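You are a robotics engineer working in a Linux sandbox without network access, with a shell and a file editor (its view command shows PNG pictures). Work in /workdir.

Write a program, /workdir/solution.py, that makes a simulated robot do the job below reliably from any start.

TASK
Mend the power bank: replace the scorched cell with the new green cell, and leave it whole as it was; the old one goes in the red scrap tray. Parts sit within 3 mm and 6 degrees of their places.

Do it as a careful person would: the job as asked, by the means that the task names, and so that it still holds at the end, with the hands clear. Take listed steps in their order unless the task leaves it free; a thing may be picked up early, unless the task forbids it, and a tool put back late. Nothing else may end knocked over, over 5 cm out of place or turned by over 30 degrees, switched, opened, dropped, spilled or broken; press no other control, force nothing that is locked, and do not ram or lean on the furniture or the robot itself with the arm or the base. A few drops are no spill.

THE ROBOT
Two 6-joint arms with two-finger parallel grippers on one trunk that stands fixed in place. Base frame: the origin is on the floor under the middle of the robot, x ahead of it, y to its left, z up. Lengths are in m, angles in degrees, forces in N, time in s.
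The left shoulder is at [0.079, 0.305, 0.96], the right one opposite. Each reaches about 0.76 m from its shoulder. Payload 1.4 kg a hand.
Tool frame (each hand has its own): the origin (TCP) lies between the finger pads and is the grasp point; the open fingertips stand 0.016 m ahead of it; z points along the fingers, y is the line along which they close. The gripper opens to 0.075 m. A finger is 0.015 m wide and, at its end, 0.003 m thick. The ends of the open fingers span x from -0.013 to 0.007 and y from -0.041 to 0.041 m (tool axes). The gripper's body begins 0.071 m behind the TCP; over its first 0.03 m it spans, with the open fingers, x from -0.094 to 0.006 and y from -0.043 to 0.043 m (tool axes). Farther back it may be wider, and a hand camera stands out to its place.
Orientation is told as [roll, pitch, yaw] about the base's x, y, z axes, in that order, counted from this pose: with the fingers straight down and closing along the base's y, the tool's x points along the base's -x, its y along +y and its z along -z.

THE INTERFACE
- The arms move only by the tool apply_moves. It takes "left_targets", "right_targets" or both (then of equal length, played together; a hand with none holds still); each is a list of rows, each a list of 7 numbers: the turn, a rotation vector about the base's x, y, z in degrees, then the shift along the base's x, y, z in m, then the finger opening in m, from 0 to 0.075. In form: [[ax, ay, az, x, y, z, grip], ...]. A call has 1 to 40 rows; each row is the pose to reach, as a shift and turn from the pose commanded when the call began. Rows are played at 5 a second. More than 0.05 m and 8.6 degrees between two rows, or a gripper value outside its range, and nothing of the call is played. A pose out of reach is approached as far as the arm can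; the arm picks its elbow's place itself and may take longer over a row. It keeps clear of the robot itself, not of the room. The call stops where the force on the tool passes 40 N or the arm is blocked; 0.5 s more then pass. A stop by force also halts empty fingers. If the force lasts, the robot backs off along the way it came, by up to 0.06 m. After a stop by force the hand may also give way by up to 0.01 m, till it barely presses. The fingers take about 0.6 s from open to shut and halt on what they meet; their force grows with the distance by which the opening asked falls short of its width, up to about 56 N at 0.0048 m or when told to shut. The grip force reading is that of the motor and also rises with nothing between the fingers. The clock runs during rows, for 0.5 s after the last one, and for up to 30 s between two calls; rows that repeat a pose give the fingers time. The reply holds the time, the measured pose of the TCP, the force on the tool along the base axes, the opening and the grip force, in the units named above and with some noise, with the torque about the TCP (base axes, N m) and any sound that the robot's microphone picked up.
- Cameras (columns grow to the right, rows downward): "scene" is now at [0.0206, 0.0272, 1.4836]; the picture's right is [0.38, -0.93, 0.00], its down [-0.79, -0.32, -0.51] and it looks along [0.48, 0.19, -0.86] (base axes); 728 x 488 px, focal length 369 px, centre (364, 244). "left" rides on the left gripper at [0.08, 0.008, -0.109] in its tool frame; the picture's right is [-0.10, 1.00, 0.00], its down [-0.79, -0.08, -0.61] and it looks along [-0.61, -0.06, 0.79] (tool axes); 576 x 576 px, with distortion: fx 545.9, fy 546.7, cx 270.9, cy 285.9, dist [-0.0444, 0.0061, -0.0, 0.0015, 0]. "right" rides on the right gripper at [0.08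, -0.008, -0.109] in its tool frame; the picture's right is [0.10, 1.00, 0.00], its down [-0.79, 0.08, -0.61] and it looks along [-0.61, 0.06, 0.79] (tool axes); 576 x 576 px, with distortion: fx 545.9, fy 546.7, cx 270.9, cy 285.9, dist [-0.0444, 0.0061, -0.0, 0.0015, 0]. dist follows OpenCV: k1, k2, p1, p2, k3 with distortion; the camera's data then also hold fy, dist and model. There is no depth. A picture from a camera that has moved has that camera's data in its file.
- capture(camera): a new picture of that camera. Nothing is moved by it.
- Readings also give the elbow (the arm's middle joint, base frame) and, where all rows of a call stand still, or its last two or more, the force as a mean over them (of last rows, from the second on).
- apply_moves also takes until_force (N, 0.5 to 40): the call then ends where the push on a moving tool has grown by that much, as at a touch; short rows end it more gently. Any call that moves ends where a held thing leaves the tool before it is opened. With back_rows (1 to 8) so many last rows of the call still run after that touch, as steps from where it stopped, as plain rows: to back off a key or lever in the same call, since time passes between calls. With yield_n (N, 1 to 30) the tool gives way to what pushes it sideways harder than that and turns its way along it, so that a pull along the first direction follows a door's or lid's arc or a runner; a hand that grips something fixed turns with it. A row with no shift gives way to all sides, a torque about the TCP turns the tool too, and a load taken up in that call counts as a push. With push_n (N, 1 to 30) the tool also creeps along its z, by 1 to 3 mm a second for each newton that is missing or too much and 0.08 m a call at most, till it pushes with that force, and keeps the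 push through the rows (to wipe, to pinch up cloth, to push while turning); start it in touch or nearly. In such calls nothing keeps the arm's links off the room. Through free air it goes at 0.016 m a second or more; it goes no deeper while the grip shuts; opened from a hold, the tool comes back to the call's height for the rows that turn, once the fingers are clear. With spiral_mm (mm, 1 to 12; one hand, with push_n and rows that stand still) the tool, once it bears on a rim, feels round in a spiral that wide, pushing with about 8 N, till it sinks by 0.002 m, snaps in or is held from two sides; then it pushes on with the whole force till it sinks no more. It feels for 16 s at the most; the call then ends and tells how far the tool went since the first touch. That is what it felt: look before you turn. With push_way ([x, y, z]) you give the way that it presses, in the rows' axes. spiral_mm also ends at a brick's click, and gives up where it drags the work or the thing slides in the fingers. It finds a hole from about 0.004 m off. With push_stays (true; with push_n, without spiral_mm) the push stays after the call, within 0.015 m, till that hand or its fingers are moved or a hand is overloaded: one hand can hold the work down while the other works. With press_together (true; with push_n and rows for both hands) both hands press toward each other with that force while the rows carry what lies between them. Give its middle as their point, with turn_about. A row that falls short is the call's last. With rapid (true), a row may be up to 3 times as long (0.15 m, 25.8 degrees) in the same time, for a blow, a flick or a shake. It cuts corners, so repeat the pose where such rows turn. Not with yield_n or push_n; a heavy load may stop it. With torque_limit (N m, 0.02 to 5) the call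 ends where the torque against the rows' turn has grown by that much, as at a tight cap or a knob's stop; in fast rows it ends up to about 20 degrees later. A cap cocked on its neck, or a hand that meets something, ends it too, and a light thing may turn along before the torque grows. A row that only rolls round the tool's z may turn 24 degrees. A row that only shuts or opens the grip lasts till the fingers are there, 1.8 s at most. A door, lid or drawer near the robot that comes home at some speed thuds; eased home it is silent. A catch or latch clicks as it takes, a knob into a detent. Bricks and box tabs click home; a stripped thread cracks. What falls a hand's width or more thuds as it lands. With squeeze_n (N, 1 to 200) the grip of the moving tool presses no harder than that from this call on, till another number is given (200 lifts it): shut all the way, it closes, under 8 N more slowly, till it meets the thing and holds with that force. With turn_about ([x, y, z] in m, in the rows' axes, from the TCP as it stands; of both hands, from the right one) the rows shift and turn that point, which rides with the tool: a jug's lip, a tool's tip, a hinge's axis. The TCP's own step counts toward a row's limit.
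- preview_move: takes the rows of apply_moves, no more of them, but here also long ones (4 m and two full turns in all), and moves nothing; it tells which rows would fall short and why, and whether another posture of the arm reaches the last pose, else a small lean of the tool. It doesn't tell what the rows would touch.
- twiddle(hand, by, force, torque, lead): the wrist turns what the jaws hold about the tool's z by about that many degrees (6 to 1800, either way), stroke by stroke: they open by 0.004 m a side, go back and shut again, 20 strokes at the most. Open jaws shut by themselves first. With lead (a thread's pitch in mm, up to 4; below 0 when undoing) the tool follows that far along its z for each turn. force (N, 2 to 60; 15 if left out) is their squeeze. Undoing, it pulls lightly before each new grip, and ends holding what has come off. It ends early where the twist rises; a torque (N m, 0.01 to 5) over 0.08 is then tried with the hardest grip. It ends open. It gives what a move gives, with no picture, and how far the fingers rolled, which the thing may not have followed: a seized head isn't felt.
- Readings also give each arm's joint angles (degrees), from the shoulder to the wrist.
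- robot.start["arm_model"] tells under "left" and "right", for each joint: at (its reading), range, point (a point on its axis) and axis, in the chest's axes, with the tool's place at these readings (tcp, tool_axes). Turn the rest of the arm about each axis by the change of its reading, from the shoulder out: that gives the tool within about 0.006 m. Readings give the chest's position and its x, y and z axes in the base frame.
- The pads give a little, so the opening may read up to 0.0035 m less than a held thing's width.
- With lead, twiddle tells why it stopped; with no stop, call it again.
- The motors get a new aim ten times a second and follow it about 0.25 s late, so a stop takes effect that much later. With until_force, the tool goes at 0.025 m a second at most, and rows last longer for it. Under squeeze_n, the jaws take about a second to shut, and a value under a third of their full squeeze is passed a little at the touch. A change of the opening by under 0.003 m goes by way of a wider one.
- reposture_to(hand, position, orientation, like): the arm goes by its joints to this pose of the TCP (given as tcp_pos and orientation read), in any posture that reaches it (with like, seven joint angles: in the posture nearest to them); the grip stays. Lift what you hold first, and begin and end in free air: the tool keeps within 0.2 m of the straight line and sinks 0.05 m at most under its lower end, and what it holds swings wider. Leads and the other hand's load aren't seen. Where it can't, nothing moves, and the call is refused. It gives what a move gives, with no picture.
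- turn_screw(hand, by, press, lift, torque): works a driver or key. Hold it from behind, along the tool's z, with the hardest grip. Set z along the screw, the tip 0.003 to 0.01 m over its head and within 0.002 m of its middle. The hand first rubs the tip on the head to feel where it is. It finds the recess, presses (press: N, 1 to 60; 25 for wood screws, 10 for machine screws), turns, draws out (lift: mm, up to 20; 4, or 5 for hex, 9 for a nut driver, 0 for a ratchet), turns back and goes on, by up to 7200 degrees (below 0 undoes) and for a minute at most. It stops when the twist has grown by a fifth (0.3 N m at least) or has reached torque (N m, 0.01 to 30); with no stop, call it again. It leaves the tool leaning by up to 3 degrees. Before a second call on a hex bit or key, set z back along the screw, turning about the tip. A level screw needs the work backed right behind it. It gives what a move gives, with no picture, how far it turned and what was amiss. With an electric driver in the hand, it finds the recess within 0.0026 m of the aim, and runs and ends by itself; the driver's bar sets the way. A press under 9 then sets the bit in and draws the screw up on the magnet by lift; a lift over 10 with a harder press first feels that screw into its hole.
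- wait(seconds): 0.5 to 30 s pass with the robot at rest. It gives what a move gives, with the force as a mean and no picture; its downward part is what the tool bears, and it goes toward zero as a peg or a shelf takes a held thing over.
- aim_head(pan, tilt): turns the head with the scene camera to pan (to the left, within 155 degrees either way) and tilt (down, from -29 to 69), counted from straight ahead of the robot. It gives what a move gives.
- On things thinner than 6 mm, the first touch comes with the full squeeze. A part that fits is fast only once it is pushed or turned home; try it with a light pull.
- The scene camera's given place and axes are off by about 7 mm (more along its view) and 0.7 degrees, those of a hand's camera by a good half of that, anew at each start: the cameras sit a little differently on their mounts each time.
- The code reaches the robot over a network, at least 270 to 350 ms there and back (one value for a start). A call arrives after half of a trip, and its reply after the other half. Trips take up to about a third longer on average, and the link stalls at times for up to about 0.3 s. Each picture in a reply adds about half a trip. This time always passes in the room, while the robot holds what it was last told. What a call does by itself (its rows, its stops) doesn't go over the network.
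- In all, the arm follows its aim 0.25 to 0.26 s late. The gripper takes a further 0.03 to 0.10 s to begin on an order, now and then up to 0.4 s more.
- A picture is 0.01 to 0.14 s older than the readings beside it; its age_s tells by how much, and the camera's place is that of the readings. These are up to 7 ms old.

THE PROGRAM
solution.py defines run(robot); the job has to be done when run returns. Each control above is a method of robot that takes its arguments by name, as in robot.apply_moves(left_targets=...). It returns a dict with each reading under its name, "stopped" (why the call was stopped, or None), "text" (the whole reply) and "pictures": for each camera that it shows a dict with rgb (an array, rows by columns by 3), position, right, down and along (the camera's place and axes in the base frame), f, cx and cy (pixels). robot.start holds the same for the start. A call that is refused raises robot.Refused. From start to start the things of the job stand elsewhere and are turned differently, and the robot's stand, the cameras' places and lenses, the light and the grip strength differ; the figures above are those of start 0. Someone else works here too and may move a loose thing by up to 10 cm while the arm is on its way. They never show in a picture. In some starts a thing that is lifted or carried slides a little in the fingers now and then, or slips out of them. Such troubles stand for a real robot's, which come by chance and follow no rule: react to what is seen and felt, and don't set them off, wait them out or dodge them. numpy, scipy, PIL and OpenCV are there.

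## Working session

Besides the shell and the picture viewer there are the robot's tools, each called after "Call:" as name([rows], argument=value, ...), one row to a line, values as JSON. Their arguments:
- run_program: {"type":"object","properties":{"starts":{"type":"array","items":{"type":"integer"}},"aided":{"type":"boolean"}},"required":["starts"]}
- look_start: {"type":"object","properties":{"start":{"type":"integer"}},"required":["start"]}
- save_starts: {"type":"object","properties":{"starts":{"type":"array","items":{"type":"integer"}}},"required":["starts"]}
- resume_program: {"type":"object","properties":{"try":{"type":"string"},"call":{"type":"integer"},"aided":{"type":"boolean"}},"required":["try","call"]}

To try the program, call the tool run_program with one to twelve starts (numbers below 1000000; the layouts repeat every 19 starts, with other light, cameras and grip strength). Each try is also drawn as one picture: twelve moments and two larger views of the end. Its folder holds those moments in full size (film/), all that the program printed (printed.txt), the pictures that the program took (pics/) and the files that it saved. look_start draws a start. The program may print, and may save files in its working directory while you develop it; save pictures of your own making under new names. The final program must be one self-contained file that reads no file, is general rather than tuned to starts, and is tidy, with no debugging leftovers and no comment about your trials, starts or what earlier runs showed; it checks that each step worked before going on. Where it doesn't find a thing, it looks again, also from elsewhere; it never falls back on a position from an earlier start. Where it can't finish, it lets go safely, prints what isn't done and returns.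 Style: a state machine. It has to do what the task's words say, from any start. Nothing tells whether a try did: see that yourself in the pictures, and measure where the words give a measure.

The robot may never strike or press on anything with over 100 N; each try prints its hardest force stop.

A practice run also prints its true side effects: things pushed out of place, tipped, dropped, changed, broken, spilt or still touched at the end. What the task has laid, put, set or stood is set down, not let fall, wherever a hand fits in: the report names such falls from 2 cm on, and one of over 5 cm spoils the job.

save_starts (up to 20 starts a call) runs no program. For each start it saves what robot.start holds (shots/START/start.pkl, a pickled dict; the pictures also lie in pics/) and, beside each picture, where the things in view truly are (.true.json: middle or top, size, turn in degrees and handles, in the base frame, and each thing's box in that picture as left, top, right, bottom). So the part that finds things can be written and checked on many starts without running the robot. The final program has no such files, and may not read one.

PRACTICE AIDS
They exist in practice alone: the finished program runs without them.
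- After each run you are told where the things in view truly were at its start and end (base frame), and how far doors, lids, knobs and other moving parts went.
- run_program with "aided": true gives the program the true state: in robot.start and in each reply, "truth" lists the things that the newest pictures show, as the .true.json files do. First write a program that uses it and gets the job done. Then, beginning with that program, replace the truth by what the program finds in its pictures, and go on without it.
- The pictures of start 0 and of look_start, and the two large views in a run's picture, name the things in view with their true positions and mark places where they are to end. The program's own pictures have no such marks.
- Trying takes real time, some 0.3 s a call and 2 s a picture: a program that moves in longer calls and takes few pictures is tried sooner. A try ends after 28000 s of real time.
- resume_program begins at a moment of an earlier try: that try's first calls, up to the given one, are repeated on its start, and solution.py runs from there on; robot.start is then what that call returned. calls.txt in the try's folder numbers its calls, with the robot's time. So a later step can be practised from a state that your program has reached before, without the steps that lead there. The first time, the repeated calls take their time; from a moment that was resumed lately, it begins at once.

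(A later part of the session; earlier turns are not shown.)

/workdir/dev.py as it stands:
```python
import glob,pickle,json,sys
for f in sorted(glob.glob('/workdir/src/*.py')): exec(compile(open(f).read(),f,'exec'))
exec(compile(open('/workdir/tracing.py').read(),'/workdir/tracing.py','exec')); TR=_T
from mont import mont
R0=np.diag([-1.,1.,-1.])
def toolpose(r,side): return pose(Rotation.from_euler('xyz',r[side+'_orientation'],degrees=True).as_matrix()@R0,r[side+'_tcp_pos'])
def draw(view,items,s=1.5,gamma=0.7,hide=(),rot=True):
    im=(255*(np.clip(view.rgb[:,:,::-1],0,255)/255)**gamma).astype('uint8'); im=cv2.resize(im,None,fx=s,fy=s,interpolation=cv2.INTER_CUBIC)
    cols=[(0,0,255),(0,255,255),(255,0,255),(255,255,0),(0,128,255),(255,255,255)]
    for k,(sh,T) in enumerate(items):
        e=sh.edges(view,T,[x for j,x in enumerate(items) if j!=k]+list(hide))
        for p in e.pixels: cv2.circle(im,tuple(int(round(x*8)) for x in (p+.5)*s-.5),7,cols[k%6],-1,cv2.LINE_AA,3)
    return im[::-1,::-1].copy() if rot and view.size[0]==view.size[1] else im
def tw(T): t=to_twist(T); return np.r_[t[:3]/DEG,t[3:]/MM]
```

```bash
cd /workdir && cat src/55_planner.py; cat e4.py; cat ed.py
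```

```text
# ---------------------------------------------------------------------------
# Choosing grasps, places and ways
# ---------------------------------------------------------------------------

MARGIN = 18 * MM


class Plan(NamedTuple):
    """Which arm moves the part by which grasp or shove, from which pose and to which."""
    cost: float
    arm: Arm
    grasp: object
    source: np.ndarray
    goal: np.ndarray = None
    stopover: bool = False


def backed(tool, distance):
    """The tool drawn back so that what was between the fingers stays in its camera's view."""
    return tool @ shift(*BACK_OFF * distance)


class Planner:
    def __init__(self, bench):
        self.bench, self.mishaps = bench, []

    def room(self, tool, opening, *but):
        points, needs = hand_skin(round(opening / MM))
        points = carry(tool, points)
        table = np.where((needs > 0) | (points[:, 2] < -3 * MM), points[:, 2], 1)
        return (np.minimum(self.bench.clearance(points, *but, berth=8 * MM), table) - needs).min()

    def strain(self, arm, tools, opening, *but):
        """A cost for tool poses near things, joint limits and earlier mishaps; infinite if one can't be taken."""
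        postures, room = [], 1
        for tool in tools:
            room = min(room, self.room(tool, opening, *but))
            postures.append(arm.joints_for(tool, *postures[-1:], rounds=1) if room > 0 else None)
            if postures[-1] is None:
                return np.inf
        slack = np.abs(np.array(postures)[:, None] - arm.limits).min() / (12 * DEG)
        mishaps = sum(any(np.abs((tool - other) * (1, 1, 1, 7)).max() < 0.1 for tool in tools) for other in self.mishaps)
        return 12 * max(1 - room / MARGIN, 0) ** 2 + 5 * max(1 - slack, 0) ** 2 + 1.5 * (not arm.sights) + mishaps ** 2

    def effort(self, arm, part, grasp, placed):
        """The strain of taking the part up from that pose, or of putting it down there."""
        tool, rise = placed @ inv(grasp.hold), part.rise(placed)
        if rise and not grasp.seats or tool[2, 2] > -0.4:
            return np.inf
        return self.strain(arm, [tool, shift(z=rise + 0.025) @ tool, backed(tool, 0.05)], grasp.opening, part)

    def parking_places(self, part, turns, count):
        """(cost, pose) of places on the bare table for each of the turns, with room around them for the hand."""
        def room_wanted(thing):
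            needy = thing.round and not thing.seated or thing.pose[2, 2] < 0.98
            return (0.06, 0.09) if needy else (0.035, 0.06) if thing is self.bench.tray else (0.035, 0.07)

        crowding = np.max([1 - depth_within(self.bench.bare) / 0.04] + [
            1 - thing.distance(GRID + 0.01 * Z) / room_wanted(thing)[part.tall] for thing in self.bench.things(part)], axis=0)
        places = []
        for rest in map(part.grounded, turns):
            footprint = np.zeros((41, 41), np.uint8)
            corners = carry(rest, part.shape.corners)[:, 1::-1] / GRID_STEP + 20
            worst = cv2.dilate(crowding, cv2.fillConvexPoly(footprint, cv2.convexHull(np.int32(corners.round())), 1))
            costs = np.where(worst > 0.7, np.inf, 10 * np.maximum(worst, 0) ** 2 + 8 * np.linalg.norm(GRID, axis=2))
            places += [(cost, shift(*point) @ rest) for cost, point in cheapest(costs, count, 0.12 / np.sqrt(count))]
        return places

    def tray_places(self, part):
        tray, places = self.bench.tray, []
        for x, y, heading in itertools.product((0, -0.025, 0.025), (0, -0.018, 0.018), range(0, 360, 20)):
            for cost, rest in ((0, UPRIGHT), (6, ON_ENDS[0])):
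                placed = tray.pose @ shift(x, y, TRAY_FLOOR) @ part.grounded(turn(Z * heading * DEG) @ rest)
                if tray.distance(carry(shift(z=0.01) @ placed, part.skin)).min() > 8 * MM:
                    places.append((cost + 40 * abs(x) + 80 * abs(y), placed))
        return places

    def picks(self, part, placed):
        """The ways to take the part up from that pose; where room is short, with the fingers barely open."""
        picks = []
        for slack, risk in ((22 * MM, 0), (8 * MM, 5)):
            if all(pick.cost > 12 for pick in picks):
                for arm, grasp, source in itertools.product(self.bench.arms, part.grasps, part.twins(placed)):
                    grasp = grasp._replace(slack=slack)
                    cost = grasp.cost + risk + self.effort(arm, part, grasp, source)
                    picks += [Plan(cost, arm, grasp, source)] if cost < np.inf else []
        return picks

    def plan(self, part, picks, places):
        """The cheapest way from one of the picks to one of the (cost, pose) places, or None."""
        best, least = None, np.inf
        for pick in sorted(picks, key=first):
            for place_cost, goal in sorted(places, key=first):
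                if pick.cost + place_cost >= least:
                    break
                cost = pick.cost + place_cost + 0.7 * np.linalg.norm(difference(goal, pick.source)[:3])
                if cost < least:
                    cost += self.effort(pick.arm, part, pick.grasp, goal)
                    if cost < least:
                        best, least = pick._replace(cost=cost, goal=goal), cost
        return best

    def stopovers(self, part, places):
        """(cost, pose) of places on the table from which new grasps take the part on to one of the places."""
        hands, known = list(itertools.product(self.bench.arms, part.grasps)), {}

        def efforts(placed):
            key = tuple(placed.round(4).flat)
            if key not in known:
                known[key] = np.array([self.effort(arm, part, grasp, placed) for arm, grasp in hands])
            return known[key]

        stops = self.parking_places(part, [turn(Z * yaw * DEG) @ rest for rest in part.rests for yaw in range(0, 360, 30)], 4)
        arriving = np.array([efforts(placed) for _, placed in stops])
        leaving = np.array([cost + np.min([efforts(twin) for twin in part.twins(placed)], axis=0) for cost, placed in stops])
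        leaving += [8 + grasp.cost for arm, grasp in hands]
        onward = np.full(len(hands), np.inf)
        for cost, placed in sorted(places, key=first)[:60]:
            onward = np.minimum(onward, cost + efforts(placed))
        costs = [min((30 + cost + plan.cost for plan in self.turnovers(part, placed)), default=np.inf)
                 if ways.min() < np.inf else np.inf for (cost, placed), ways in zip(stops, arriving)]
        for _ in range(4):
            costs = np.minimum(costs, (leaving + onward).min(axis=1))
            onward = np.minimum(onward, (arriving + costs[:, None]).min(axis=0))
        return [(cost, placed) for cost, (_, placed) in zip(costs, stops)]

    def shoves(self, part, placed, shoves):
        """Plans for those of the shoves that leave the part on the table and don't run it into anything."""
        bench, plans = self.bench, []
        for shove in shoves:
            goal = placed @ shove.outcome
            way = np.linspace(carry(placed, part.skin), carry(goal, part.skin), 6)
            rooms = np.min([thing.distance(way) for thing in bench.things(part)], axis=(0, 2))
            middles = grid_index(way.mean(axis=1))
            free = (rooms.min() > min(rooms[0], 8 * MM) - 3 * MM and bench.heights[middles].max() < RIM_HEIGHT
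                    and depth_within(bench.inland < np.inf)[middles][-1] > 0.06)
            if free or shove.wall:
                tools = placed @ shove.way[np.linspace(0, len(shove.way) - 2, 5).astype(int)]
                tools = [backed(tools[0], 0.05), *tools, backed(tools[-1], 0.05)]
                plans += [Plan(shove.cost + 10 * (not free) + self.strain(arm, tools, shove.opening, part),
                               arm, shove, placed, goal) for arm in bench.arms]
        return [plan for plan in plans if plan.cost < np.inf]

    def turnovers(self, part, placed):
        return self.shoves(part, placed, [shove for shove in part.turnovers
                                          if placed[2, :3] @ shove.up > (0.85 if shove.wall else 0.98)])

    def in_the_way(self, part):
        """The loose part, if any, that can be moved and without which this one is much easier to get at."""
        def difficulty(one):
            return min((plan.cost for plan in self.turnovers(one, one.pose) + self.picks(one, one.pose)), default=40)

        before = difficulty(part)
        for other in self.bench.loose() if before > 12 else []:
            if isinstance(other, Part) and other is not part:
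                placed, other.pose = other.pose, None
                gain, other.pose = before - difficulty(part), placed
                if gain > 7 and difficulty(other) < before:
                    return other
        return None

    def push(self, part):
        """The first of the pushes that get the part to where it can be turned over or taken up, or None."""
        queue, best = [(0, part.pose, None)], (np.inf, None)
        for _ in range(25):
            if not queue or queue[0][0] >= best[0]:
                break
            cost, placed, start = queue.pop(0)
            for plan in self.turnovers(part, placed) + self.picks(part, placed) if start else []:
                best = min(best, (cost + plan.cost, start), key=first)
            if cost + 10 < best[0]:
                for ways in pushes(part, placed):
                    queue += [(cost + plan.cost, part.settled(plan.goal), start or plan)
                              for plan in sorted(self.shoves(part, placed, ways), key=first)[:1]]
                queue.sort(key=first)
        return best[1]

    def vantage(self, arm, point, distance, heading):
        """(cost, tool pose) from which the open hand's camera sees the point, about along the heading."""
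        best = np.inf, None
        for swing, pitch in itertools.product(sorted(range(-160, 181, 20), key=abs), (15, 25, 5, 35, -10, 45, -25)):
            cost = abs(swing) / 15 + abs(pitch - 15) / 8
            if cost < best[0]:
                tool = backed(shift(*point) @ pointing(heading + swing, pitch), distance)
                sight = self.bench.clearance(np.linspace(point, (tool @ arm.mount)[:3, 3], 30))
                cost += 15 * np.any(sight[np.argmax(sight > 5 * MM):] < 0) + self.strain(arm, [tool], OPEN)
                best = min(best, (cost, tool), key=first)
        return best

    def travel(self, arm, goal):
        """Go to the joint angles by the lowest way that keeps the hand and its load clear of everything."""
        def room_at(joints):
            tool = arm.pose_at(joints)
            room = self.room(tool, arm.gap if arm.load else max(arm.gap, arm.grip), arm.load)
            if not arm.load:
                return room
            points = carry(tool @ arm.hold, arm.load.skin)
            return min(room, self.bench.clearance(points, arm.load, berth=8 * MM).min(), points[:, 2].min())

        def raised(joints, level):
            tool = arm.forward(joints)[0]
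            higher = arm.solve(shift(z=max(level - tool[2, 3], 0)) @ tool, joints, limited=False)
            return joints if higher is None else np.clip(higher, *arm.limits)

        if goal is None:
            raise Trouble(f"a place is out of the {arm.side} arm's reach")
        lowest, best = min(arm.forward(joints)[0][2, 3] for joints in (arm.joints, goal)), (np.inf,)
        for rise in (0, 0.02, 0.04, 0.06, 0.09, 0.12, 0.16, 0.2, 0.26):
            if rise < best[0]:
                corners = [arm.joints, raised(arm.joints, lowest + rise), raised(goal, lowest + rise), goal]
                rooms = np.array([room_at(joints) for joints in arm.sweep(corners, 0.012)])
                cost = rise + np.sum(np.maximum(1 - rooms / MARGIN, 0) ** 3)
                best = min(best, (cost, corners, rooms), key=first)
        _, corners, rooms = best
        trace("note", "travel", arm.side, best[0], rooms[[0, rooms.argmin(), -1]] / MM)
        if rooms.min() < min(rooms[0], rooms[-1], 0) - 2 * MM:
            raise Trouble(f"there is no clear way for the {arm.side} arm")
        arm.play(arm.sweep(corners, 0.016 if arm.load else 0.025) + [goal])

    def go(self, arm, tool):
        self.travel(arm, arm.joints_for(tool))

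    def withdraw(self, arm):
        """Fold the arm up and turn it outward, clear of the bench and of the head's view."""
        toward = inv(arm.base)[:3, 3] - arm.pivots[0]
        heading = np.arctan2(toward[1], toward[0]) + (50 if arm.side == "left" else -50) * DEG
        rest = np.r_[heading * arm.axes[0, 2], np.radians([-8, 104, 76, 90, 0])]
        if np.abs(arm.joints - rest).max() > 3 * DEG:
            self.travel(arm, rest)

class DropJob(Job):
    """drops the part of given steps once, part of the way to its goal"""
    def maybe(self,h):
        a,p,g=self.arm,self.part,self.rng; k=self.total-len(self.steps)
        if k not in self.drops: return
        self.drops.remove(k)
        way=difference(self.over(h),a.pose); s=g.uniform(*self.span); s=1-s if self.place==IN_BANK else s; way*=s
        if way[5]<0: way[5]*=g.uniform(0,.8)
        else: way[5]/=s**.5
        way[:2]+=g.normal(0,5,2)*DEG
        try: self.planner.go(a,nudged(a.pose,way))
        except Trouble: way[:2]=0; self.planner.go(a,nudged(a.pose,way))
        _w('DROP',p.name,(carry(p.pose,p.middle)/MM).round()); a.set_grip(.06); a.set_grip(0)
    def carry_over(self): self.maybe(.03); return super().carry_over()
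    def line_up(self): self.maybe(self.part.free+.02); return super().line_up()
def run(robot):
    robot=Rec(robot); _T['robot']=robot; _T['log']=open('log.txt','w'); _T['looks']=open('looks.pkl','wb')
    j=DropJob(robot); j.rng=g=np.random.default_rng(int(robot.start['pictures']['scene']['rgb'].sum()))
    j.drops,j.total,j.span=SETUP(g); j.steps=j.steps[:j.total]
    import contextlib,io,traceback
    try:
        with contextlib.redirect_stdout(_T['log']): j.run()
        print('left',len(j.steps))
    except Exception: traceback.print_exc(file=_T['log']); _T['log'].flush(); print('CRASH')
    robot.aim_head(pan=-150,tilt=-25)

def sub(f,a,b,n=1):
    f='/workdir/src/'+F[f]; s=open(f).read(); assert s.count(a)>=1,(f,a); open(f,'w').write(s.replace(a,b) if n==0 else s.replace(a,b,n))
def between(f,a,b,new):
    f='/workdir/src/'+F[f]; s=open(f).read(); i=s.index(a); j=s.index(b,i+1) if b else len(s); open(f,'w').write(s[:i]+new+s[j:])
F=dict(geo='10_geometry.py',vis='20_vision.py',things='30_things.py',arm='40_arm.py',bench='50_bench.py',plan='55_planner.py',job='60_job.py')
```

```bash
cd /workdir && cat t27.py; cat t14.py; cat tracing.py; cat story.py
```

```text
from dev import *
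import dev,looks
dev.trace=lambda *a:None
for b,look,t,e in looks.cases(vars(dev),sys.argv[1],eval('lambda e:e["kind"]=="hold" and '+sys.argv[2])):
    arm=[a for a in b.arms if a.load][0]; change=adjoint(inv(arm.first_hold)@shift(z=10*MM)); o=[]
    for play in (spread(.8,.7),spread((1.5,8,1.5),(4,.7,4)),spread((1,8,1),(4,.5,8)),spread((1,12,1),(6,.5,10))):
        f=fit(look.view,t.shape,inv(arm.mount)@arm.first_hold,change@play@change.T,b.around(look,t))
        o.append('m%.2f u%3d e%2d'%(f.match,f.support,np.linalg.norm(carry(look.camera@f.pose,t.middle)-e['true'][0])/MM))
    print(e['id'],t.name[:8],*o,sep=' | ')
from dev import *
import dev,looks,time
from dev import _up
keep={}
dev.trace=lambda kind,*a: keep.update({kind:a})
for b,look,t,e in looks.cases(vars(dev),sys.argv[1],eval('lambda e:'+sys.argv[2])):
    err=lambda p: np.linalg.norm(carry(p,t.middle)-e['true'][0])/MM if e['true'] else -1
    if e['kind']=='measure':
        f=b.fit_thing(look,t,e['guess'],level_spread(e['guess'],3,5)); print(e['id'],e['cam'][0],e['state'],t.name[:9],'measure m%.2f u%d e%d'%(f.match,f.support,err(look.camera@f.pose)))
    elif e['kind']=='sightings':
        b.discover(look,t,tumbled=e['state'] not in('survey','replan') and bool(t.hints)); S=sorted(keep['sightings'][3],key=first,reverse=True)
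        S=S[:1]+[s for s in S if np.linalg.norm(carry(s[1],t.middle)-carry(S[0][1],t.middle))>.02][:1]
        print(e['id'],e['cam'][0],e['state'],t.name[:9],*['| %s s%.2f m%.2f u%d e%d'%(_up(p),s,f.match,f.support,err(p)) for s,p,f in S])
# dev-only hooks, appended by build.py
import sys,time; sys.path.insert(0,'/workdir')
from rec import Rec
import looks as _looks
np.set_printoptions(precision=2,suppress=True,linewidth=220)
_T={'log':sys.stdout,'robot':None,'t0':time.process_time(),'draw':True,'dir':'.'}
_N={'cover':'blue cover','charging board':'charging board','contact bridge':'orange contact bridge','scorched cell':'scorched cell','new cell':'new green cell','scrap tray':'red scrap tray'}
def tw(T): t=to_twist(T); return np.r_[t[:3]/DEG,t[3:]/MM]
def _up(T): i=np.abs(T[2,:3]).argmax(); return '+-'[int(T[2,i]<0)]+'xyz'[i]+'%d'%(np.arccos(min(abs(T[2,i]),1))/DEG)
def _w(*a):
    print(f"{_T['robot'].n:4d}",*[round(float(x),2) if isinstance(x,(float,np.floating)) else x for x in a],file=_T['log'],flush=True)
def _true(name):
    r=_T['robot']; c=[t for t in r.start.get('truth') or [] if t['name']=='blue cover']
    t=[t for t in r.last.get('truth') or [] if t['name']==_N.get(name) and 'centre' in t]
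    if not c or not t: return ''
    c=c[0]; t=t[0]; B=shift(*c['centre'][:2],.73)@turn(Z*c['yaw']*DEG)
    return f"TRUE {carry(inv(B),t['centre'])/MM} yaw {t['yaw']-c['yaw']} tilt {t['tilt']}"
def _draw(look,shape,T,others,col):
    if not _T['draw']: return
    n=_T['robot'].n
    if _T.get('n')!=n: _T['n']=n; _T['im']=cv2.resize((255*(np.clip(look.view.rgb[:,:,::-1],0,255)/255)**.75).astype('uint8'),None,fx=1.5,fy=1.5,interpolation=cv2.INTER_CUBIC)
    im=_T['im']
    for p in shape.edges(look.view,T,others).pixels: cv2.circle(im,tuple(int(round(x*8)) for x in (p+.5)*1.5-.5),9,col,-1,cv2.LINE_AA,3)
    cv2.imwrite(f"{_T['dir']}/f{n:04d}.jpg",im[::-1,::-1] if im.shape[0]==im.shape[1] else im)
def trace(kind,*a):
    if _T['robot'] is None: return
    if kind=='state': _T['state']=a[1].__name__
    if kind in('measure','sightings') and 'looks' in _T: _looks.dump(_T['looks'],_T['robot'],_T.get('state'),kind,*a[:3],a[3] if kind=='measure' else None)
    if kind=='hold' and 'looks' in _T: _looks.dump(_T['looks'],_T['robot'],_T.get('state'),kind,a[0],a[1].load,a[2])
    if kind=='note': _w('  ',*a)
    elif kind=='state': _w('==',a[1].__name__,a[0].part and a[0].part.name,a[0].place,'cpu',round(time.process_time()-_T['t0']))
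    elif kind=='move':
        arm,r,n=a; s=arm.side
        _w('     mv',s[0],n,'t',r['clock'],(arm.pose[:3,3]/MM).round(1),'F',r[s+'_ft_force'],'gap',arm.gap/MM,r[s+'_grip_force'],r['stopped'] or '',*[l for l in r['text'].splitlines() if 'heard' in l])
    elif kind=='vise':
        b,arm,look,f=a; d=difference(inv(f.pose)@inv(arm.mount),arm.pose)
        creep=tw(inv(arm.forward(arm.motors)[0])@arm.base@look.view.pose@inv(arm.given_mount))[3:]
        _w('   vise',f.match,round(f.support),'corr',np.r_[d[:3]/DEG,d[3:]/MM],'creep',creep,'q',(arm.joints/DEG).round())
        fast=(b.vise,b.rack,*(p for p in (b.board,b.cover) if p.seated)); _draw(look,joined(fast),f.pose,b.around(look,*fast),(0,0,255))
        _draw(look,*look.own[0],[],(255,255,0))
    elif kind=='hold':
        b,arm,look,n,w=a; p=arm.load; f=w if w.match>n.match+.1 else n
        _w('   hold',p.name,n.match,tw(arm.mount@n.pose@inv(arm.first_hold)),w.match,tw(arm.mount@w.pose@inv(arm.first_hold)),'mid',carry(look.camera@f.pose,p.middle)/MM,_true(p.name))
        _draw(look,p.shape,f.pose,b.around(look,p),(0,255,255))
    elif kind=='measure':
        b,t,look,g,f,there=a
        _w('   measure',t.name,there,f.match,round(f.support),tw(inv(g)@look.camera@f.pose),'mid',carry(look.camera@f.pose,t.middle)/MM,_true(t.name))
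        _draw(look,t.shape,f.pose,b.around(look,t),(255,0,255) if there else (255,255,255))
    elif kind=='sightings':
        b,t,look,S=a; S=sorted(S,key=first,reverse=True)
        _w('   sightings',t.name,*['| %s s%.2f m%.2f %s'%(_up(p),s,f.match,(carry(p,t.middle)/MM).round()) for s,p,f in S[:2]],_true(t.name))
        if S: _draw(look,t.shape,S[0][2].pose,b.around(look,t),(255,0,255))
    elif kind=='plan':
        p,best=a[:2]
        if best: _w('   plan',p.name,best.cost,best.arm.side,'tool z',(best.source@inv(best.grasp.hold))[:3,2],'at',inv(best.grasp.hold)[:3,3]/MM,'goal',_up(best.goal),tw(best.goal).round(),*a[2:])
        else: _w('   plan',p.name,'NONE')
def run(robot):
    robot=Rec(robot); _T['robot']=robot; _T['log']=open('log.txt','w'); _T['looks']=open('looks.pkl','wb')
    Job(robot).run()
# one line per run: drops, sightings by hand, plans, troubles
import sys,glob,re
for d in sorted(glob.glob(f'runs/{sys.argv[1]}*')):
    out=[]; st=''; sight=None
    for l in open(d+'/log.txt'):
        l=re.sub(r'\s+',' ',l.strip()); l=re.sub(r'\.([ \]])',r'\1',l).replace('[ ','['); n=l.split(' ')[0]
        if m:=re.search(r'== (\w+)',l):
            st=m[1]; cpu=l.split()[-1]
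            if st=='choose' and sight: out.append(sight); sight=None
            if st=='shove': out.append(f'SHOVE@{n}')
        elif 'DROP' in l or 'MOVED' in l or 'Error' in l or 'nowhere' in l: out.append('\n  '+l)
        elif 'TROUBLE' in l: out.append(f'!{n} '+l.split('TROUBLE ')[1][:46])
        elif m:=re.search(r'sightings .*? \| (\S+) s\S+ (m\S+) (\[.*?\])',l): sight=f'({m[1]} {m[2]} {m[3]})' if st!='replan' and st!='survey' else None
        elif (m:=re.search(r'plan .*? ([\d.]+) (left|right).*goal (\S+)',l)) and st=='choose' and (len(sys.argv)>2 or out and out[-1][0]=='('): out.append(f'{m[2][0]}{float(m[1]):.0f}>{m[3]}')
    o=[x for i,x in enumerate(out) if not any(re.sub(r'!\d+','',x)==re.sub(r'!\d+','',y) and x[0]=='!' for y in out[max(0,i-3):i])]
    print('#',d[5:],'cpu',cpu,*o[:int(sys.argv[3]) if len(sys.argv)>3 else 40])
```

```bash
cd /workdir && cat src/30_things.py
```

```text
# ---------------------------------------------------------------------------
# The things of the job. Sizes are in millimetres. Each thing's frame has its
# origin under its middle, x along its length and z up.
# ---------------------------------------------------------------------------

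def both(build):
    return [solid for side in (-1, 1) for solid in build(side)]


def walls(solid, thickness):
    """The four sides of a rounded box."""
    reaches = [solid.corners @ side for side in (X, Y, -X, -Y)]
    return [solid._replace(corners=solid.corners[reach > reach.max() - thickness * MM]) for reach in reaches]


SOCKETS = (-31.5, -10.5, 10.5, 31.5)
VISE = [box(GREY, (138.4, 70.3), (-0.3, 14.9), bevel=1), box(BLUE, (115.3, 29.8), (14.9, 38), bevel=0.5),
        rod(METAL, 7.8, (-46.9, -37.6), (0, 21.1), bevel=0.3, order=(0, 2, 1)),
        rod(METAL, 2.5, (-37.6, -26), (0, 21.1), trust=0, order=(0, 2, 1)),
        *both(lambda k: [box(GREY, (24, 23), (-0.3, 6.3), (79.4 * k, 0), bevel=0.5),
                         rod(METAL, 4.5, (6.3, 8.4), (81.9 * k, 0), bevel=0.5),
                         box(GREY, (79.1, 12.4), (14.9, 28.1), (0, 23.5 * k), bevel=1),
                         box(RED, (75.7, 2), (14.9, 27), (0, 16 * k))])]
RACK = [box(BLACK, (109.2, 23.7), (38, 45.2), bevel=0.3),
        *both(lambda k: [box(BLACK, (9.8, 16), (45.2, 85.7), (49 * k, 0), bevel=0.3),
                         rod(METAL, 1.9, (85.7, 102.2), (49 * k, 0), bevel=1)])]
COVER = [box(BLUE, (115.4, 29.7), (0, 78.2), bevel=1, radius=3.5),
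         *both(lambda k: [box(BLACK, (13.2, 5.65), (78.2, 78.3), (27 * k, 0)),
                          box(WHITE, (56, 0.1), (45, 51), (0, 14.85 * k), trust=0)])]
BOARD = [box(BLACK, (108, 21.6), (0, 7.6), bevel=0.3), box(GREEN, (87.7, 21.1), (7.6, 9)),
         box(GREY, (9.6, 9.6), (9, 12.4), bevel=0.7),
         *both(lambda k: [rod(METAL, 2.7, (7.6, 7.65), (49 * k, 0)),
                          box(METAL, (14.2, 6.7), (9, 17), (27.1 * k, 0), trust=0),
                          box(WHITE, (14.2, 6.7), (17, 17.1), (27.1 * k, 0)),
                          box(BLACK, (12, 4.7), (17.1, 17.15), (27.1 * k, 0))])]
BRIDGE = [box(ORANGE, (108, 21.65), (0, 9), bevel=0.3), box(METAL, (80.2, 7.1), (9, 9.1)),
          *[box(METAL, (8, 8), (-0.1, 0), (socket, 0)) for socket in SOCKETS],
          *both(lambda k: [rod(METAL, 2.7, heights, (49 * k, 0)) for heights in ((9, 9.05), (-0.05, 0))])]
TRAY = [box(RED, (114, 84), (0, 4), radius=8, trust=0), *walls(box(RED, (115, 85), (0, 24), bevel=1.5, radius=8), 4.1)]
TRAY_FLOOR = 4 * MM
UPRIGHT, OVERTURNED = np.eye(4), turn(X * np.pi)
ON_SIDES, ON_ENDS = (both(lambda k: [turn(axis * k * 90 * DEG)]) for axis in (X, Y))
OPEN = 0.075
FINGERS_DOWN = np.diag([-1.0, 1.0, -1.0, 1.0])
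BACK_OFF = unit(np.array([0.3, 0, -1]))
ARM_PLATE = [box(BLACK, (240, 834), (870, 895), (47, 0)),
             *both(lambda k: [box(BLACK, (100, 100), (895, 1020), (65, 302 * k))])]
HAND_BODY = [box(BLACK, (100, 96), (-101, -62), (-44, 0)), box(BLACK, (40, 50), (-135, -95), (85, 0)),
             box(BLACK, (60, 30), (-135, -105), (35, 0)), box(BLACK, (64, 64), (-200, -101), (-44.5, 0)),
             box(BLACK, (100, 100), (-280, -200), (-44.5, 0))]


def cell_solids(paint):
    return [rod(paint, 8.93, (0, 65), bevel=1.7), rod(WHITE if paint == GREEN else BLACK, 7, (65, 65.05)),
            rod(METAL, 3.6, (65, 65.2))]


@functools.lru_cache(maxsize=None)
def hand_shape(side, gap):
    """The fingers in the tool's frame at an opening in millimetres, as their camera sees them."""
    blade = [(6, -0.1, 16), (6, 2.8, 16), (-7.9, -0.1, 15), (-7.9, 2.8, 15), (6, 7.6, -11.2),
             (6, 3.8, -54), (6, 7.6, -54), (-67.7, 2.6, -56), (-67.7, 7.6, -56)]
    root = [(6, 7.6, -11.2), (6, 3, -11.2), (6, 24.9, -53.6), (6, 24.9, -62), (6, 5, -62),
            (-70, 8, -56), (-70, 20, -62), (-70, 8, -62)]
    slider = box(BLACK, (4, 59), (-81, -62.8), (3.6, (gap / 2 - 5.55) * (1 if side == "left" else -1)))
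    return Shape(slider, *both(lambda k: [Solid(np.add(part, gap / 2 * Y) * (1, k, 1) * MM, BLACK)
                                          for part in (blade, root)]), creases=0)


def skin(solids, spacing=12 * MM):
    """Points all over the solids' faces."""
    points = [corner for solid in solids for corner in solid.corners]
    for solid in solids:
        for triangle in solid.corners[ConvexHull(solid.corners).simplices]:
            count = int(np.ptp(triangle, axis=0).max() / spacing) + 1
            points += [(i, j, count - i - j) @ triangle / count for i in range(count + 1) for j in range(count + 1 - i)]
    points = np.array(points)
    return points[np.unique((points / spacing * 2).round(), axis=0, return_index=True)[1]]


@functools.lru_cache(maxsize=None)
def hand_skin(gap):
    """Points on the hand, and the room that each needs: the farther from the fingertips, the more."""
    points = skin([*hand_shape("left", gap).solids[1:], *HAND_BODY])
    return points, np.interp(-points[:, 2], (0, 0.06, 0.28), (0, 3 * MM, 10 * MM))


def box_distance(points, low, high):
    """How far points are from a box; below zero inside it."""
    beyond = np.maximum(low - points, points - high)
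    return np.linalg.norm(np.maximum(beyond, 0), axis=-1) + np.minimum(beyond.max(axis=-1), 0)


class Thing:
    """A rigid thing and what is known of it. Its pose is in the vise's frame; None while it is lost."""

    def __init__(self, name, solids, hue, rests=(UPRIGHT,), creases=0.3):
        self.name, self.solids, self.hue, self.rests = name, solids, hue, rests
        self.shape = Shape(*solids, creases=creases)
        self.low, self.high = self.shape.corners.min(axis=0), self.shape.corners.max(axis=0)
        self.boxes = [np.array([bound(solid.corners, axis=0) for solid in solids]) for bound in (np.min, np.max)]
        self.middle = self.high[2] / 2 * Z
        self.painted = {paint: np.vstack([solid.corners for solid in solids if solid.paint == paint])
                        for paint in {hue, solids[0].paint}}
        self.round, self.tall = bool(self.high[0] < 0.01), bool(self.high[2] > 0.03)
        self.skin, self.seated = skin(solids), False
        self.pose, self.last_pose, self.hints = None, np.eye(4), []

    def lose(self, *hints):
        """Forget where it is, but for poses that are worth a look."""
        self.pose, self.last_pose, self.hints = None, self.pose, [self.pose, *hints]

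    def distance(self, points):
        """How far points are from the box round the thing or, near it, from those round its solids."""
        points = carry(inv(self.pose), points)
        distance = box_distance(points, self.low, self.high)
        near = distance < 0.02
        distance[near] = box_distance(points[near][:, None], *self.boxes).min(axis=1, initial=0.02)
        return distance

    def heading(self, placed):
        """The direction on the table of its longer side."""
        side = placed[:, 2 if self.round or abs(placed[2, 0]) > 0.7 else 0]
        return np.arctan2(side[1], side[0])

    def grounded(self, turned):
        """The pose in which it rests on the table turned like that, with its middle over the origin."""
        placed = turned @ shift(*-self.middle)
        return shift(z=-carry(placed, self.shape.corners)[:, 2].min()) @ placed

    def settled(self, placed):
        """The pose in which it comes to rest on the table from this one."""
        up = max((placed[:3, :3] @ rest[2, :3] for rest in (*self.rests, *ON_SIDES)), key=lambda axis: axis[2])
        return shift(*carry(placed, self.middle)[:2]) @ self.grounded(turn(np.cross(up, Z)) @ pose(placed[:3, :3]))


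class Grasp(NamedTuple):
    """A part's pose in the tool's frame, its width there, and whether it can leave and enter its seat like that.

    The fingers may close higher or lower by `leeway`, and open wider than the part by `slack`.
    """
    hold: np.ndarray
    width: float
    cost: float
    seats: bool
    leeway: float
    slack: float = 22 * MM

    @property
    def opening(self):
        return min(self.width + self.slack, OPEN)


class Shove(NamedTuple):
    """Moving a part that stays on the table: its axis that must be up, the tool's way and the part's last pose.

    All are seen from the part's first pose. The fingers may pinch it on the way, or close on a wall of it at the end.
    """
    up: np.ndarray
    way: list
    outcome: np.ndarray
    opening: float
    cost: float
    pinching: bool = False
    wall: float = 0.0

    @property
    def hold(self):
        return inv(self.way[0])

    def seen_from(self, frame):
        return self._replace(up=self.up @ frame[:3, :3], way=inv(frame) @ self.way, outcome=inv(frame) @ self.outcome @ frame)


def pointing(heading, pitch):
    """The tool's turn with the camera behind and the fingers leaning forward from straight down."""
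    return turn(Z * heading * DEG) @ turn(-Y * pitch * DEG) @ FINGERS_DOWN


def pinches(tip, width, pitches, best, side=UPRIGHT, cost=0.0, ahead=0.0, leeway=2.3):
    """Grasps that come against the z of `side` and close along its y, with the fingers' ends at `tip`."""
    def tool(heading, pitch):
        lean = shift(ahead * MM, 0, 7 * MM * abs(np.sin((pitch + 4) * DEG))) @ pointing(0, pitch)
        return shift(*np.multiply(tip, MM)) @ side @ turn(Z * heading * DEG) @ lean @ shift(1 * MM, 0, -15.5 * MM)

    return [Grasp(inv(tool(heading, pitch)), width * MM, cost + abs(pitch - best) / 8,
                  side is UPRIGHT and -30 < pitch < 40, leeway * MM)
            for heading in (0, 180) for pitch in pitches]


def scoops():
    """One finger reaches into the cover that lies on a face, and raises its upper wall until both can close on it."""
    rim, hinge = np.array([0, 12.65, 0]) * MM, np.array([0, -14.85, 78.2]) * MM
    for lean in (25, 33, 41, 49, 57):
        side = turn(-X * (90 + lean) * DEG)
        depth, opening = 18 / np.cos(lean * DEG), 7 + 26 / np.sin(lean * DEG)
        tilts = [turn_about(hinge, X * tilt * DEG) for tilt in np.linspace(0, 90 - lean, 16)]
        swings = np.array([carry(tilt, rim) - rim for tilt in tilts])
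        lags = np.maximum((swings[-1] - swings) @ side[:3, 1] + (opening / 2 - 4.1) * MM, -3 * MM)
        tip = rim / MM - carry(side, (0, opening / 2 - 3, depth))
        for grasp in pinches(tip, 0, (-10, 10, 30), 10, side, (49 - lean) ** 2 / 64):
            way = [shift(*swing + lag * side[:3, 1]) @ inv(grasp.hold) for swing, lag in zip(swings, lags)]
            yield Shove(Y, way, tilts[-1], opening * MM, grasp.cost, wall=2.2 * MM)


def topples(lean):
    """A fingertip rolls a strip that stands on its edge, leaning over by that much, back onto its underside."""
    side, hinge = turn(-X * 90 * DEG), np.array([0, -10.8, 0]) * MM
    raised, overhang = turn_about(hinge + 9 * MM * Z, -X * lean * DEG), 21.6 * np.sin(lean * DEG)
    arc = [(0, np.sqrt(21.6 ** 2 - np.clip(z, 0, overhang) ** 2) - 21.6, z) for z in np.arange(overhang + 6, -17, -2)]
    for grasp in pinches((0, 4, 14), 0, (-20, 0, 20, 35), 0, side):
        way = [raised @ shift(*point) @ inv(grasp.hold) for point in np.multiply(arc, MM)]
        yield Shove(raised[:3, 1], way, raised @ turn_about(hinge, -X * 90 * DEG), 4 * MM, grasp.cost)


def somersaults(thickness):
    """The fingers lead one end of an overturned strip over the other, which they keep pressed on the table."""
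    end, hinge = np.array([44, 0, 4]) * MM, np.array([-54, 0, 4.5]) * MM
    for grasp in pinches((44, 0, 7), 21.4, (-28, 28), 0, OVERTURNED):
        if grasp.hold[2, 0] < 0:
            way = [shift(*carry(turn_about(hinge, Y * tilt * DEG), end) - end)
                   @ shift(z=np.interp(tilt, (0, 50, 75, 135, 176), (0, thickness - 7, thickness + 2, thickness, 0)) * MM)
                   @ turn_about(end, Y * min(tilt, 56) * DEG) @ inv(grasp.hold) for tilt in range(0, 178, 3)]
            yield Shove(-Z, way, turn_about(hinge, Y * np.pi), grasp.opening, grasp.cost, pinching=True)


def pushes(part, placed):
    """For each side of the part and some distances, the ways for the fingertips to push it along the table."""
    for quarter, distance in itertools.product(range(4), (0.03, 0.07, 0.12, 0.17)):
        frame = turn(-Z * (part.heading(placed) + quarter * 90 * DEG)) @ placed
        low, high = (bound(carry(frame, part.skin), axis=0) for bound in (np.min, np.max))
        ways = []
        for heading, pitch, roll in itertools.product((0, 90, 180, 270), (-20, 0, 20, 35), (0, -35, 35)):
            tool = turn(X * roll * DEG) @ pointing(heading, pitch)
            opening = 4 * MM if heading % 180 or roll else (high[1] - low[1]) / 2
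            hand = carry(tool, hand_skin(round(opening / MM))[0])
            lift, back = 3 * MM - hand[:, 2].min(), carry(tool, BACK_OFF)
            tips, gap = hand[hand[:, 2] + lift < high[2]], 4 * MM + high[2] * max(back[0] / back[2], 0)
            touch = shift(low[0] - tips[:, 0].max(), (low[1] + high[1]) / 2 - tips[:, 1].mean(), lift) @ tool
            way = [shift(x) @ touch for x in np.r_[-gap:distance:6 * MM, distance, distance - gap]]
            cost = 5 + 10 * distance + 5 * bool(heading % 180 or roll) + abs(pitch - (20 if heading == 0 else 0)) / 10
            ways.append(Shove(Z, way, shift(distance), opening, cost).seen_from(frame))
        yield ways


class Part(Thing):
    """A part of the power bank. It is guided up to `guided` above its seat and can move sideways from `free` on."""

    def __init__(self, name, solids, hue, rests, grasps, turnovers, seat, guided, free, snaps=False):
        super().__init__(name, solids, hue, (UPRIGHT, OVERTURNED, *rests))
        self.grasps, self.seat, self.snaps = grasps, shift(*np.multiply(seat, MM)), snaps
        self.turnovers = [shove.seen_from(turn(Z * spin)) for shove in turnovers for spin in (0, np.pi)]
        self.guided, self.free = guided * MM, free * MM
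        self.pose, self.seated = self.seat, True

    def twins(self, placed):
        """The poses that can't be told from this one and offer other grasps."""
        if not self.round:
            return [placed]
        if abs(placed[2, 2]) < 0.7:
            return [placed @ turn(Z * np.arctan2(placed[2, 1], placed[2, 0]))]
        square = placed @ turn(Z * np.arctan2(placed[0, 1], placed[0, 0]))
        return [square @ turn(Z * spin * DEG) for spin in ([0] if self.rise(placed) else range(0, 360, 15))]

    def rise(self, placed):
        """How far it has to be lifted from this pose to get free of the bank."""
        offset = placed[:3, 3] - self.seat[:3, 3]
        return max(self.free - offset[2], 0) if np.linalg.norm(offset[:2]) < 0.012 else 0


def cover():
    grasps = (pinches((0, 0, 50), 29.7, range(-55, 56, 10), 15, leeway=7)
              + pinches((0, 0, 28), 29.7, (-55, -45, -35, -10, 15, 35, 45, 55), 15, OVERTURNED, leeway=7))
    return Part("cover", COVER, BLUE, ON_SIDES + ON_ENDS, grasps, scoops(), (0, 0, 38), guided=66, free=74, snaps=True)


def strip(name, solids, hue, level, snaps, leans=(0,)):
    """A flat part that slides down the two posts. On its edge, it can rest at any of the leans."""
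    grasps = []
    for x in (0, -22, 22, -40, 40):
        grasps += [grasp._replace(seats=grasp.seats and abs(x) < 30)
                   for grasp in pinches((x, 0, 3), 21.4, range(-25, 46, 10), 5, cost=abs(x) / 5)]
        grasps += pinches((x, 0, 6), 21.4, (-20, 5, 30), 5, OVERTURNED, abs(x) / 5)
    for side in ON_SIDES:
        grasps += pinches((0, 0, 5), 10.5, (-20, 5, 30), 5, side)
    turnovers = itertools.chain(*map(topples, leans), somersaults(max(solid.corners[:, 2].max() for solid in solids) / MM))
    rests = both(lambda k: [turn(X * k * (90 + lean) * DEG) for lean in leans])
    return Part(name, solids, hue, rests, grasps, turnovers, (0, 0, level), 102.2 - level, 102.2 - level, snaps)


def cell(name, paint, socket):
    flank, grasps = turn(Y * 90 * DEG), []
    for pitch in (5, 15, 25, 35):
        grasps += pinches((0, 0, 46 + pitch / 15), 17.5, [pitch], 15, ahead=pitch / 10 - 1.5, leeway=6)
    for height in (14, 32, 51):
        grasps += pinches((-5.5, 0, height), 17.5, (-35, -15, 10, 35), 10, flank, 3 + abs(height - 32) / 20)
    grasps += pinches((-5.5, 0, 32.6), 65, (-35, -15, 10, 35), 10, flank @ turn(Z * 90 * DEG), 6)
    return Part(name, cell_solids(paint), paint, ON_ENDS, grasps, [], (socket, 0, 20.6), guided=24.6, free=80)


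def spot(view, camera, thing, paint, rests=(UPRIGHT,), others=(), allowed=lambda point: True):
    """Ways for the thing to rest on the plane z = 0 and cover a patch of a paint: (overlap, pose), best first."""
    def on_level(pixel, height):
        ray = camera[:3, :3] @ np.r_[(pixel - view.centre) / view.focal, 1]
        return (camera[:3, 3] + ray * (height - camera[2, 3]) / min(ray[2], -1e-3))[:2]

    def lay_over(patch, centre, rest):
        height = carry(rest, thing.middle)[2]
        placed = inv(camera) @ shift(*on_level(centre, height)) @ rest
        if not 0.05 < placed[2, 3] < 1.3:
            return 0, None
        outline = view.pixels(carry(placed, thing.painted[paint]))
        corner = outline.min(axis=0).round()
        size = np.minimum(np.ptp(outline, axis=0).astype(int) + 2, 600)
        stencil = cv2.fillConvexPoly(np.zeros(size[::-1], np.float32),
                                     cv2.convexHull((outline - corner).round().astype(np.int32)), 1)
        if not 0.1 * stencil.sum() < patch.sum() < 2.5 * stencil.sum():
            return 0, None
        window = (tuple(size + size // 2 * 2), tuple(corner + (size - 1) / 2 + 1))
        shared, unseen = (cv2.matchTemplate(cv2.getRectSubPix(mask, *window), stencil, cv2.TM_CCORR)
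                          for mask in (patch, hidden))
        _, overlap, _, offset = cv2.minMaxLoc(shared / (stencil.sum() - 0.85 * unseen + patch.sum() - shared))
        return overlap, shift(*on_level(centre + offset - size // 2, height)) @ rest

    patches = view.patches[paint].copy()
    hidden = np.zeros_like(patches)
    for shape, placed in others:
        hidden |= shape.silhouette(view, placed) > 0
        alike = shape.silhouette(view, placed, (paint,) if paint < BLACK else (BLUE, GREEN, BLACK, CHARRED, GREY))
        patches &= cv2.dilate(alike, np.ones((5, 5))) == 0
    count, labels, boxes, centres = cv2.connectedComponentsWithStats(cv2.dilate(np.uint8(patches), np.ones((3, 3))))
    hidden = np.pad(np.float32(hidden & (labels == 0)), 1, constant_values=1)
    largest = [label for label in 1 + np.argsort(-boxes[1:count, cv2.CC_STAT_AREA])
               if allowed(on_level(centres[label], thing.middle[2]))]
    found = []
    for label, rest in itertools.product(largest[:12], rests):
        patch = np.pad(np.float32(labels == label), 1)
        yaws = [0] if thing.round and abs(rest[2, 2]) > 0.5 else range(0, 180, 15)
        found.append(max((lay_over(patch, centres[label], thing.grounded(turn(Z * yaw * DEG) @ rest)) for yaw in yaws),
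                         key=first))
    return sorted((entry for entry in found if entry[0] > 0.2), key=first, reverse=True)
```

```bash
cd /workdir && cat src/40_arm.py
```

```text
# ---------------------------------------------------------------------------
# An arm: where its tool truly is, and how to get it somewhere
# ---------------------------------------------------------------------------

SQUEEZE = 35
FRICTION_LAG = np.array([0.11, 0.28, 0.14, 0.14, 0.2, 0.19]) * DEG
BACKLASH = np.array([0.135, 0, 0, 0, 0, 0]) * DEG
REVERSAL = 0.14 * DEG
UNMODELLED = spread(0.25, 0.9)


class Trouble(Exception):
    """A step did not go as it should."""


class Sight(NamedTuple):
    """Where a hand's camera was seen to be at some joint angles."""
    joints: np.ndarray
    faults: np.ndarray
    camera: np.ndarray
    noise: np.ndarray


class Arm:
    """Poses are in the frame in which the robot's base stands at `base`.

    The difference between read and true poses is learnt from sights of the
    vise, as a Gaussian process over the joint angles.
    """

    def __init__(self, robot, side):
        self.robot, self.side, self.base = robot, side, np.eye(4)
        start = robot.start
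        model = start["arm_model"][side]
        chest = pose(Rotation.from_matrix(np.transpose(start["chest axes"])).as_matrix(), start["chest position"])
        self.used = np.ptp(model["range"], axis=1) > 0
        self.zero = np.radians(model["at"])[self.used]
        self.limits = np.radians(model["range"])[self.used].T + np.array([[4], [-4]]) * DEG
        self.limits[0, 2] = 28 * DEG
        self.pivots = carry(chest, model["point"])[self.used]
        self.axes = unit(np.array(model["axis"])[self.used] @ chest[:3, :3].T)
        self.tool = chest @ pose(Rotation.from_matrix(np.transpose(model["tool_axes"])).as_matrix(), model["tcp"])
        ball = 0.05 * unit(np.array(list(itertools.product((-1, 0, 1), repeat=3))))
        self.limbs = [Shape(Solid(np.vstack([one + ball, two + ball]), METAL), spacing=1)
                      for one, two in zip(self.pivots, self.pivots[1:])] + [Shape(*moved(HAND_BODY, self.tool))]
        self.sights, self.grip = [], OPEN
        self.load = self.hold = self.first_hold = None
        self.motors, self.drag, self.heard = self.zero, np.zeros(6), ""
        self.note(start)
        self.command = self.motors
        self.mount = self.given_mount = inv(self.pose) @ View(start["pictures"][side]).pose
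        self.mount_errors = []

    @property
    def shoulder(self):
        return carry(self.base, self.pivots[0])

    def links(self, joints):
        """For each joint, how the link that it turns has moved from its place in the arm's model."""
        link = self.base
        for pivot, axis, angle in zip(self.pivots, self.axes, joints - self.zero):
            swing = turn(axis * angle)
            swing[:3, 3] = pivot - swing[:3, :3] @ pivot
            link = link @ swing
            yield link

    def forward(self, joints):
        """The tool's pose by the arm's model, and its twist for each joint."""
        links = np.array(list(self.links(joints)))
        axes, pivots = np.einsum("kij,nkj->nki", links[:, :3, :3], [self.axes, self.pivots])
        tool = links[-1] @ self.tool
        return tool, np.hstack([axes, np.cross(axes, tool[:3, 3] - pivots - links[:, :3, 3])]).T

    def outline(self):
        """(shape, pose) of the arm's limbs and its hand."""
        return [*zip(self.limbs, self.links(self.joints)), (hand_shape(self.side, round(self.gap / MM)), self.pose)]

    def solve(self, target, joints, limited=True):
        """Joint angles at which the model's tool is at the target, or None."""
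        for _ in range(25):
            tool, twists = self.forward(joints)
            miss = difference(target, tool)
            if np.abs(miss).max() < 2e-5:
                return joints
            step = np.linalg.solve(twists.T @ twists + 1e-6 * np.eye(6), twists.T @ miss)
            before, joints = joints, joints + step * min(1, 0.5 / np.abs(step).max())
            if limited:
                joints = np.clip(joints, *self.limits)
                if np.abs(joints - before).max() < 0.05 * min(np.abs(step).max(), 0.5):
                    break
        return None

    def faults(self, joints):
        """Twists of the tool from joint offsets, sag, a misplaced base and a misplaced wrist, at likely sizes."""
        tool, twists = self.forward(joints)
        wrist = turn(-twists[:3, 5] * joints[5])[:3, :3] @ tool[:3, :3]
        return np.column_stack([twists * np.array([0.7, 0.9, 1.2, 2.5, 2.5, 2.5]) * DEG, twists * twists[5] * 2 * DEG,
                                np.r_[Z, np.cross(Z, tool[:3, 3])] * 2 * DEG,
                                np.vstack([np.zeros((3, 6)), np.hstack([10 * np.eye(3), 1.5 * wrist])]) * MM])

    def kinship(self, joints, others):
        """Covariance between the error at these joint angles and the errors of the sights."""
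        apart = (joints - [other.joints for other in others]) / np.radians([30, 30, 30, 30, 30, 60])
        near = np.exp(-0.5 * np.sum(apart ** 2, axis=1))
        return self.faults(joints) @ np.vstack([other.faults for other in others]).T + np.kron(near, UNMODELLED)

    def error(self, joints):
        """The likeliest change from the model's tool pose to the true one."""
        return self.kinship(joints, self.sights) @ self.weights if self.sights else np.zeros(6)

    def doubt(self, placed):
        """Covariance, in the frame of `placed`, of where it seems to be from the hand."""
        faults = self.faults(self.joints)
        covariance = faults @ faults.T + UNMODELLED + spread(0.1, 0.3)
        if self.sights:
            shared = self.kinship(self.joints, self.sights)
            covariance -= shared @ self.precision @ shared.T
        change = adjoint(inv(placed) @ shift(*self.pose[:3, 3]))
        return change @ covariance @ change.T

    def learn(self, camera, covariance):
        """Add a measured pose of the hand's camera; older ones count for less and less."""
        self.sights = [sight._replace(noise=sight.noise + spread(0.02, 0.08)) for sight in self.sights]
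        self.sights.append(Sight(self.joints, self.faults(self.joints), camera, covariance + spread(0.05, 0.15)))
        del self.sights[8:-50]
        self.precision = np.linalg.inv(np.vstack([self.kinship(sight.joints, self.sights) for sight in self.sights])
                                       + block_diag(*[sight.noise for sight in self.sights]))
        if self.mount_errors:
            self.mount = from_twist(np.median(self.mount_errors, axis=0)) @ self.given_mount
        self.weights = self.precision @ np.concatenate(
            [difference(sight.camera @ inv(self.mount), self.forward(sight.joints)[0]) for sight in self.sights])
        self.update_pose()

    def pose_at(self, joints):
        return nudged(self.forward(joints)[0], self.error(joints))

    def update_pose(self):
        self.pose = self.pose_at(self.joints)
        if self.load:
            self.load.pose = self.pose @ self.hold

    def correct_depth(self, rise):
        """Touch has shown the load to be that much higher: move it along the camera's line of sight."""
        sight = self.hold[:3, 3] - self.mount[:3, 3]
        self.hold = self.first_hold = shift(*sight * rise / (self.pose[2, :3] @ sight)) @ self.hold
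        self.update_pose()

    def joints_for(self, target, joints=np.radians([0, 20, 100, 45, 90, 0]), rounds=3):
        """Joint angles that truly put the tool at the target, or None if it is out of reach."""
        for _ in range(rounds):
            joints = self.solve(nudged(target, -self.error(joints)), joints)
            if joints is None:
                break
        return joints

    def note(self, reply):
        """Take in a reply's readings; the tool's pose and the joint angles refine each other."""
        side = self.side
        axes = Rotation.from_euler("xyz", reply[side + "_orientation"], degrees=True).as_matrix()
        read = self.base @ pose(axes, reply[side + "_tcp_pos"]) @ FINGERS_DOWN
        angles = np.radians(reply[side + "_joint angles"])[self.used]
        tool, twists = self.forward(angles)
        gain = twists.T @ np.linalg.inv(twists @ twists.T + spread(0.03, 0.05) / (0.03 * DEG) ** 2)
        motors = angles + gain @ difference(read, tool)
        self.drag = np.clip(self.drag + (motors - self.motors) / REVERSAL, -1, 1)
        self.motors, self.joints = motors, motors - BACKLASH * self.drag
        self.gap, self.squeeze = reply[side + "_finger_gap"], reply[side + "_grip_force"]
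        self.heard += "".join(line for line in reply["text"].splitlines() if "heard" in line)
        self.update_pose()

    def play(self, path, touching=False):
        """Go through joint angles, leading each joint by what friction will hold it back."""
        for begin in range(0, len(path), 40):
            commands, drag, last = [], self.drag, self.joints
            for joints in path[begin:begin + 40]:
                drag, last = np.clip(drag + (joints - last) / REVERSAL, -1, 1), joints
                commands.append(joints + (BACKLASH + FRICTION_LAG) * drag)
            self.send(commands)
            if not touching:
                self.command = (self.command + self.motors + FRICTION_LAG * self.drag) / 2

    def send(self, commands, **options):
        origin, *tools = (inv(self.base) @ self.forward(joints)[0] for joints in (self.command, *commands))
        rows = [[*(difference(tool, origin) / (DEG, DEG, DEG, 1, 1, 1)).tolist(), float(self.grip)] for tool in tools]
        reply = self.robot.apply_moves(**{self.side + "_targets": rows}, **options)
        self.note(reply)
        hindered = reply["stopped"] or "out of reach" in reply["text"] and "kept from its goal"
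        self.command = self.motors if hindered else commands[-1]
        trace("move", self, reply, len(rows))
        if hindered:
            raise Trouble(f"the {self.side} arm was {hindered}")

    def follow(self, tools, touching=False):
        path = [self.joints]
        for tool in tools:
            path.append(self.joints_for(tool, path[-1]))
            if path[-1] is None:
                raise Trouble(f"the way is out of the {self.side} arm's reach")
        self.play(path[1:] + path[-1:], touching)

    def sweep(self, corners, step):
        """Joint angles on the way that turns all joints evenly from each of the postures to the next."""
        path = []
        for start, end in zip(corners, corners[1:]):
            speeds = [(self.forward(joints)[1] @ (end - start)).reshape(2, 3) for joints in np.linspace(start, end, 3)]
            count = int((np.linalg.norm(speeds, axis=2) / (6 * DEG, step)).max()) + 2
            path += list(np.linspace(start, end, count))
        return path

    def glide(self, target, step=0.015, touching=False):
        """Go straight to the target, that far in each row."""
        way = difference(target, self.pose)
        count = int(max(np.linalg.norm(way[3:]) / step, np.linalg.norm(way[:3]) / (5 * DEG))) + 1
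        self.follow([nudged(self.pose, way * share) for share in np.arange(1, count + 1) / count], touching)

    def settle(self, target, within, step=0.015):
        """Glide to the target and correct until the tool is about that near it."""
        for count in range(6):
            self.glide(target, step)
            miss = np.linalg.norm(difference(target, self.pose) * (0.05, 0.05, 0.05, 1, 1, 1))
            if miss < within + count * 0.1 * MM:
                return
            if miss > 6 * MM and count >= 2:
                raise Trouble(f"something holds the {self.side} arm back")

        """Work the fingers with the joints slack, so that the jolt doesn't move them on."""
        self.grip = opening
        for _ in range(4):
            self.send([self.motors] * 5, squeeze_n=SQUEEZE)
            if abs(self.gap - opening) < 1 * MM or not opening and self.squeeze > SQUEEZE / 3:
                break
```

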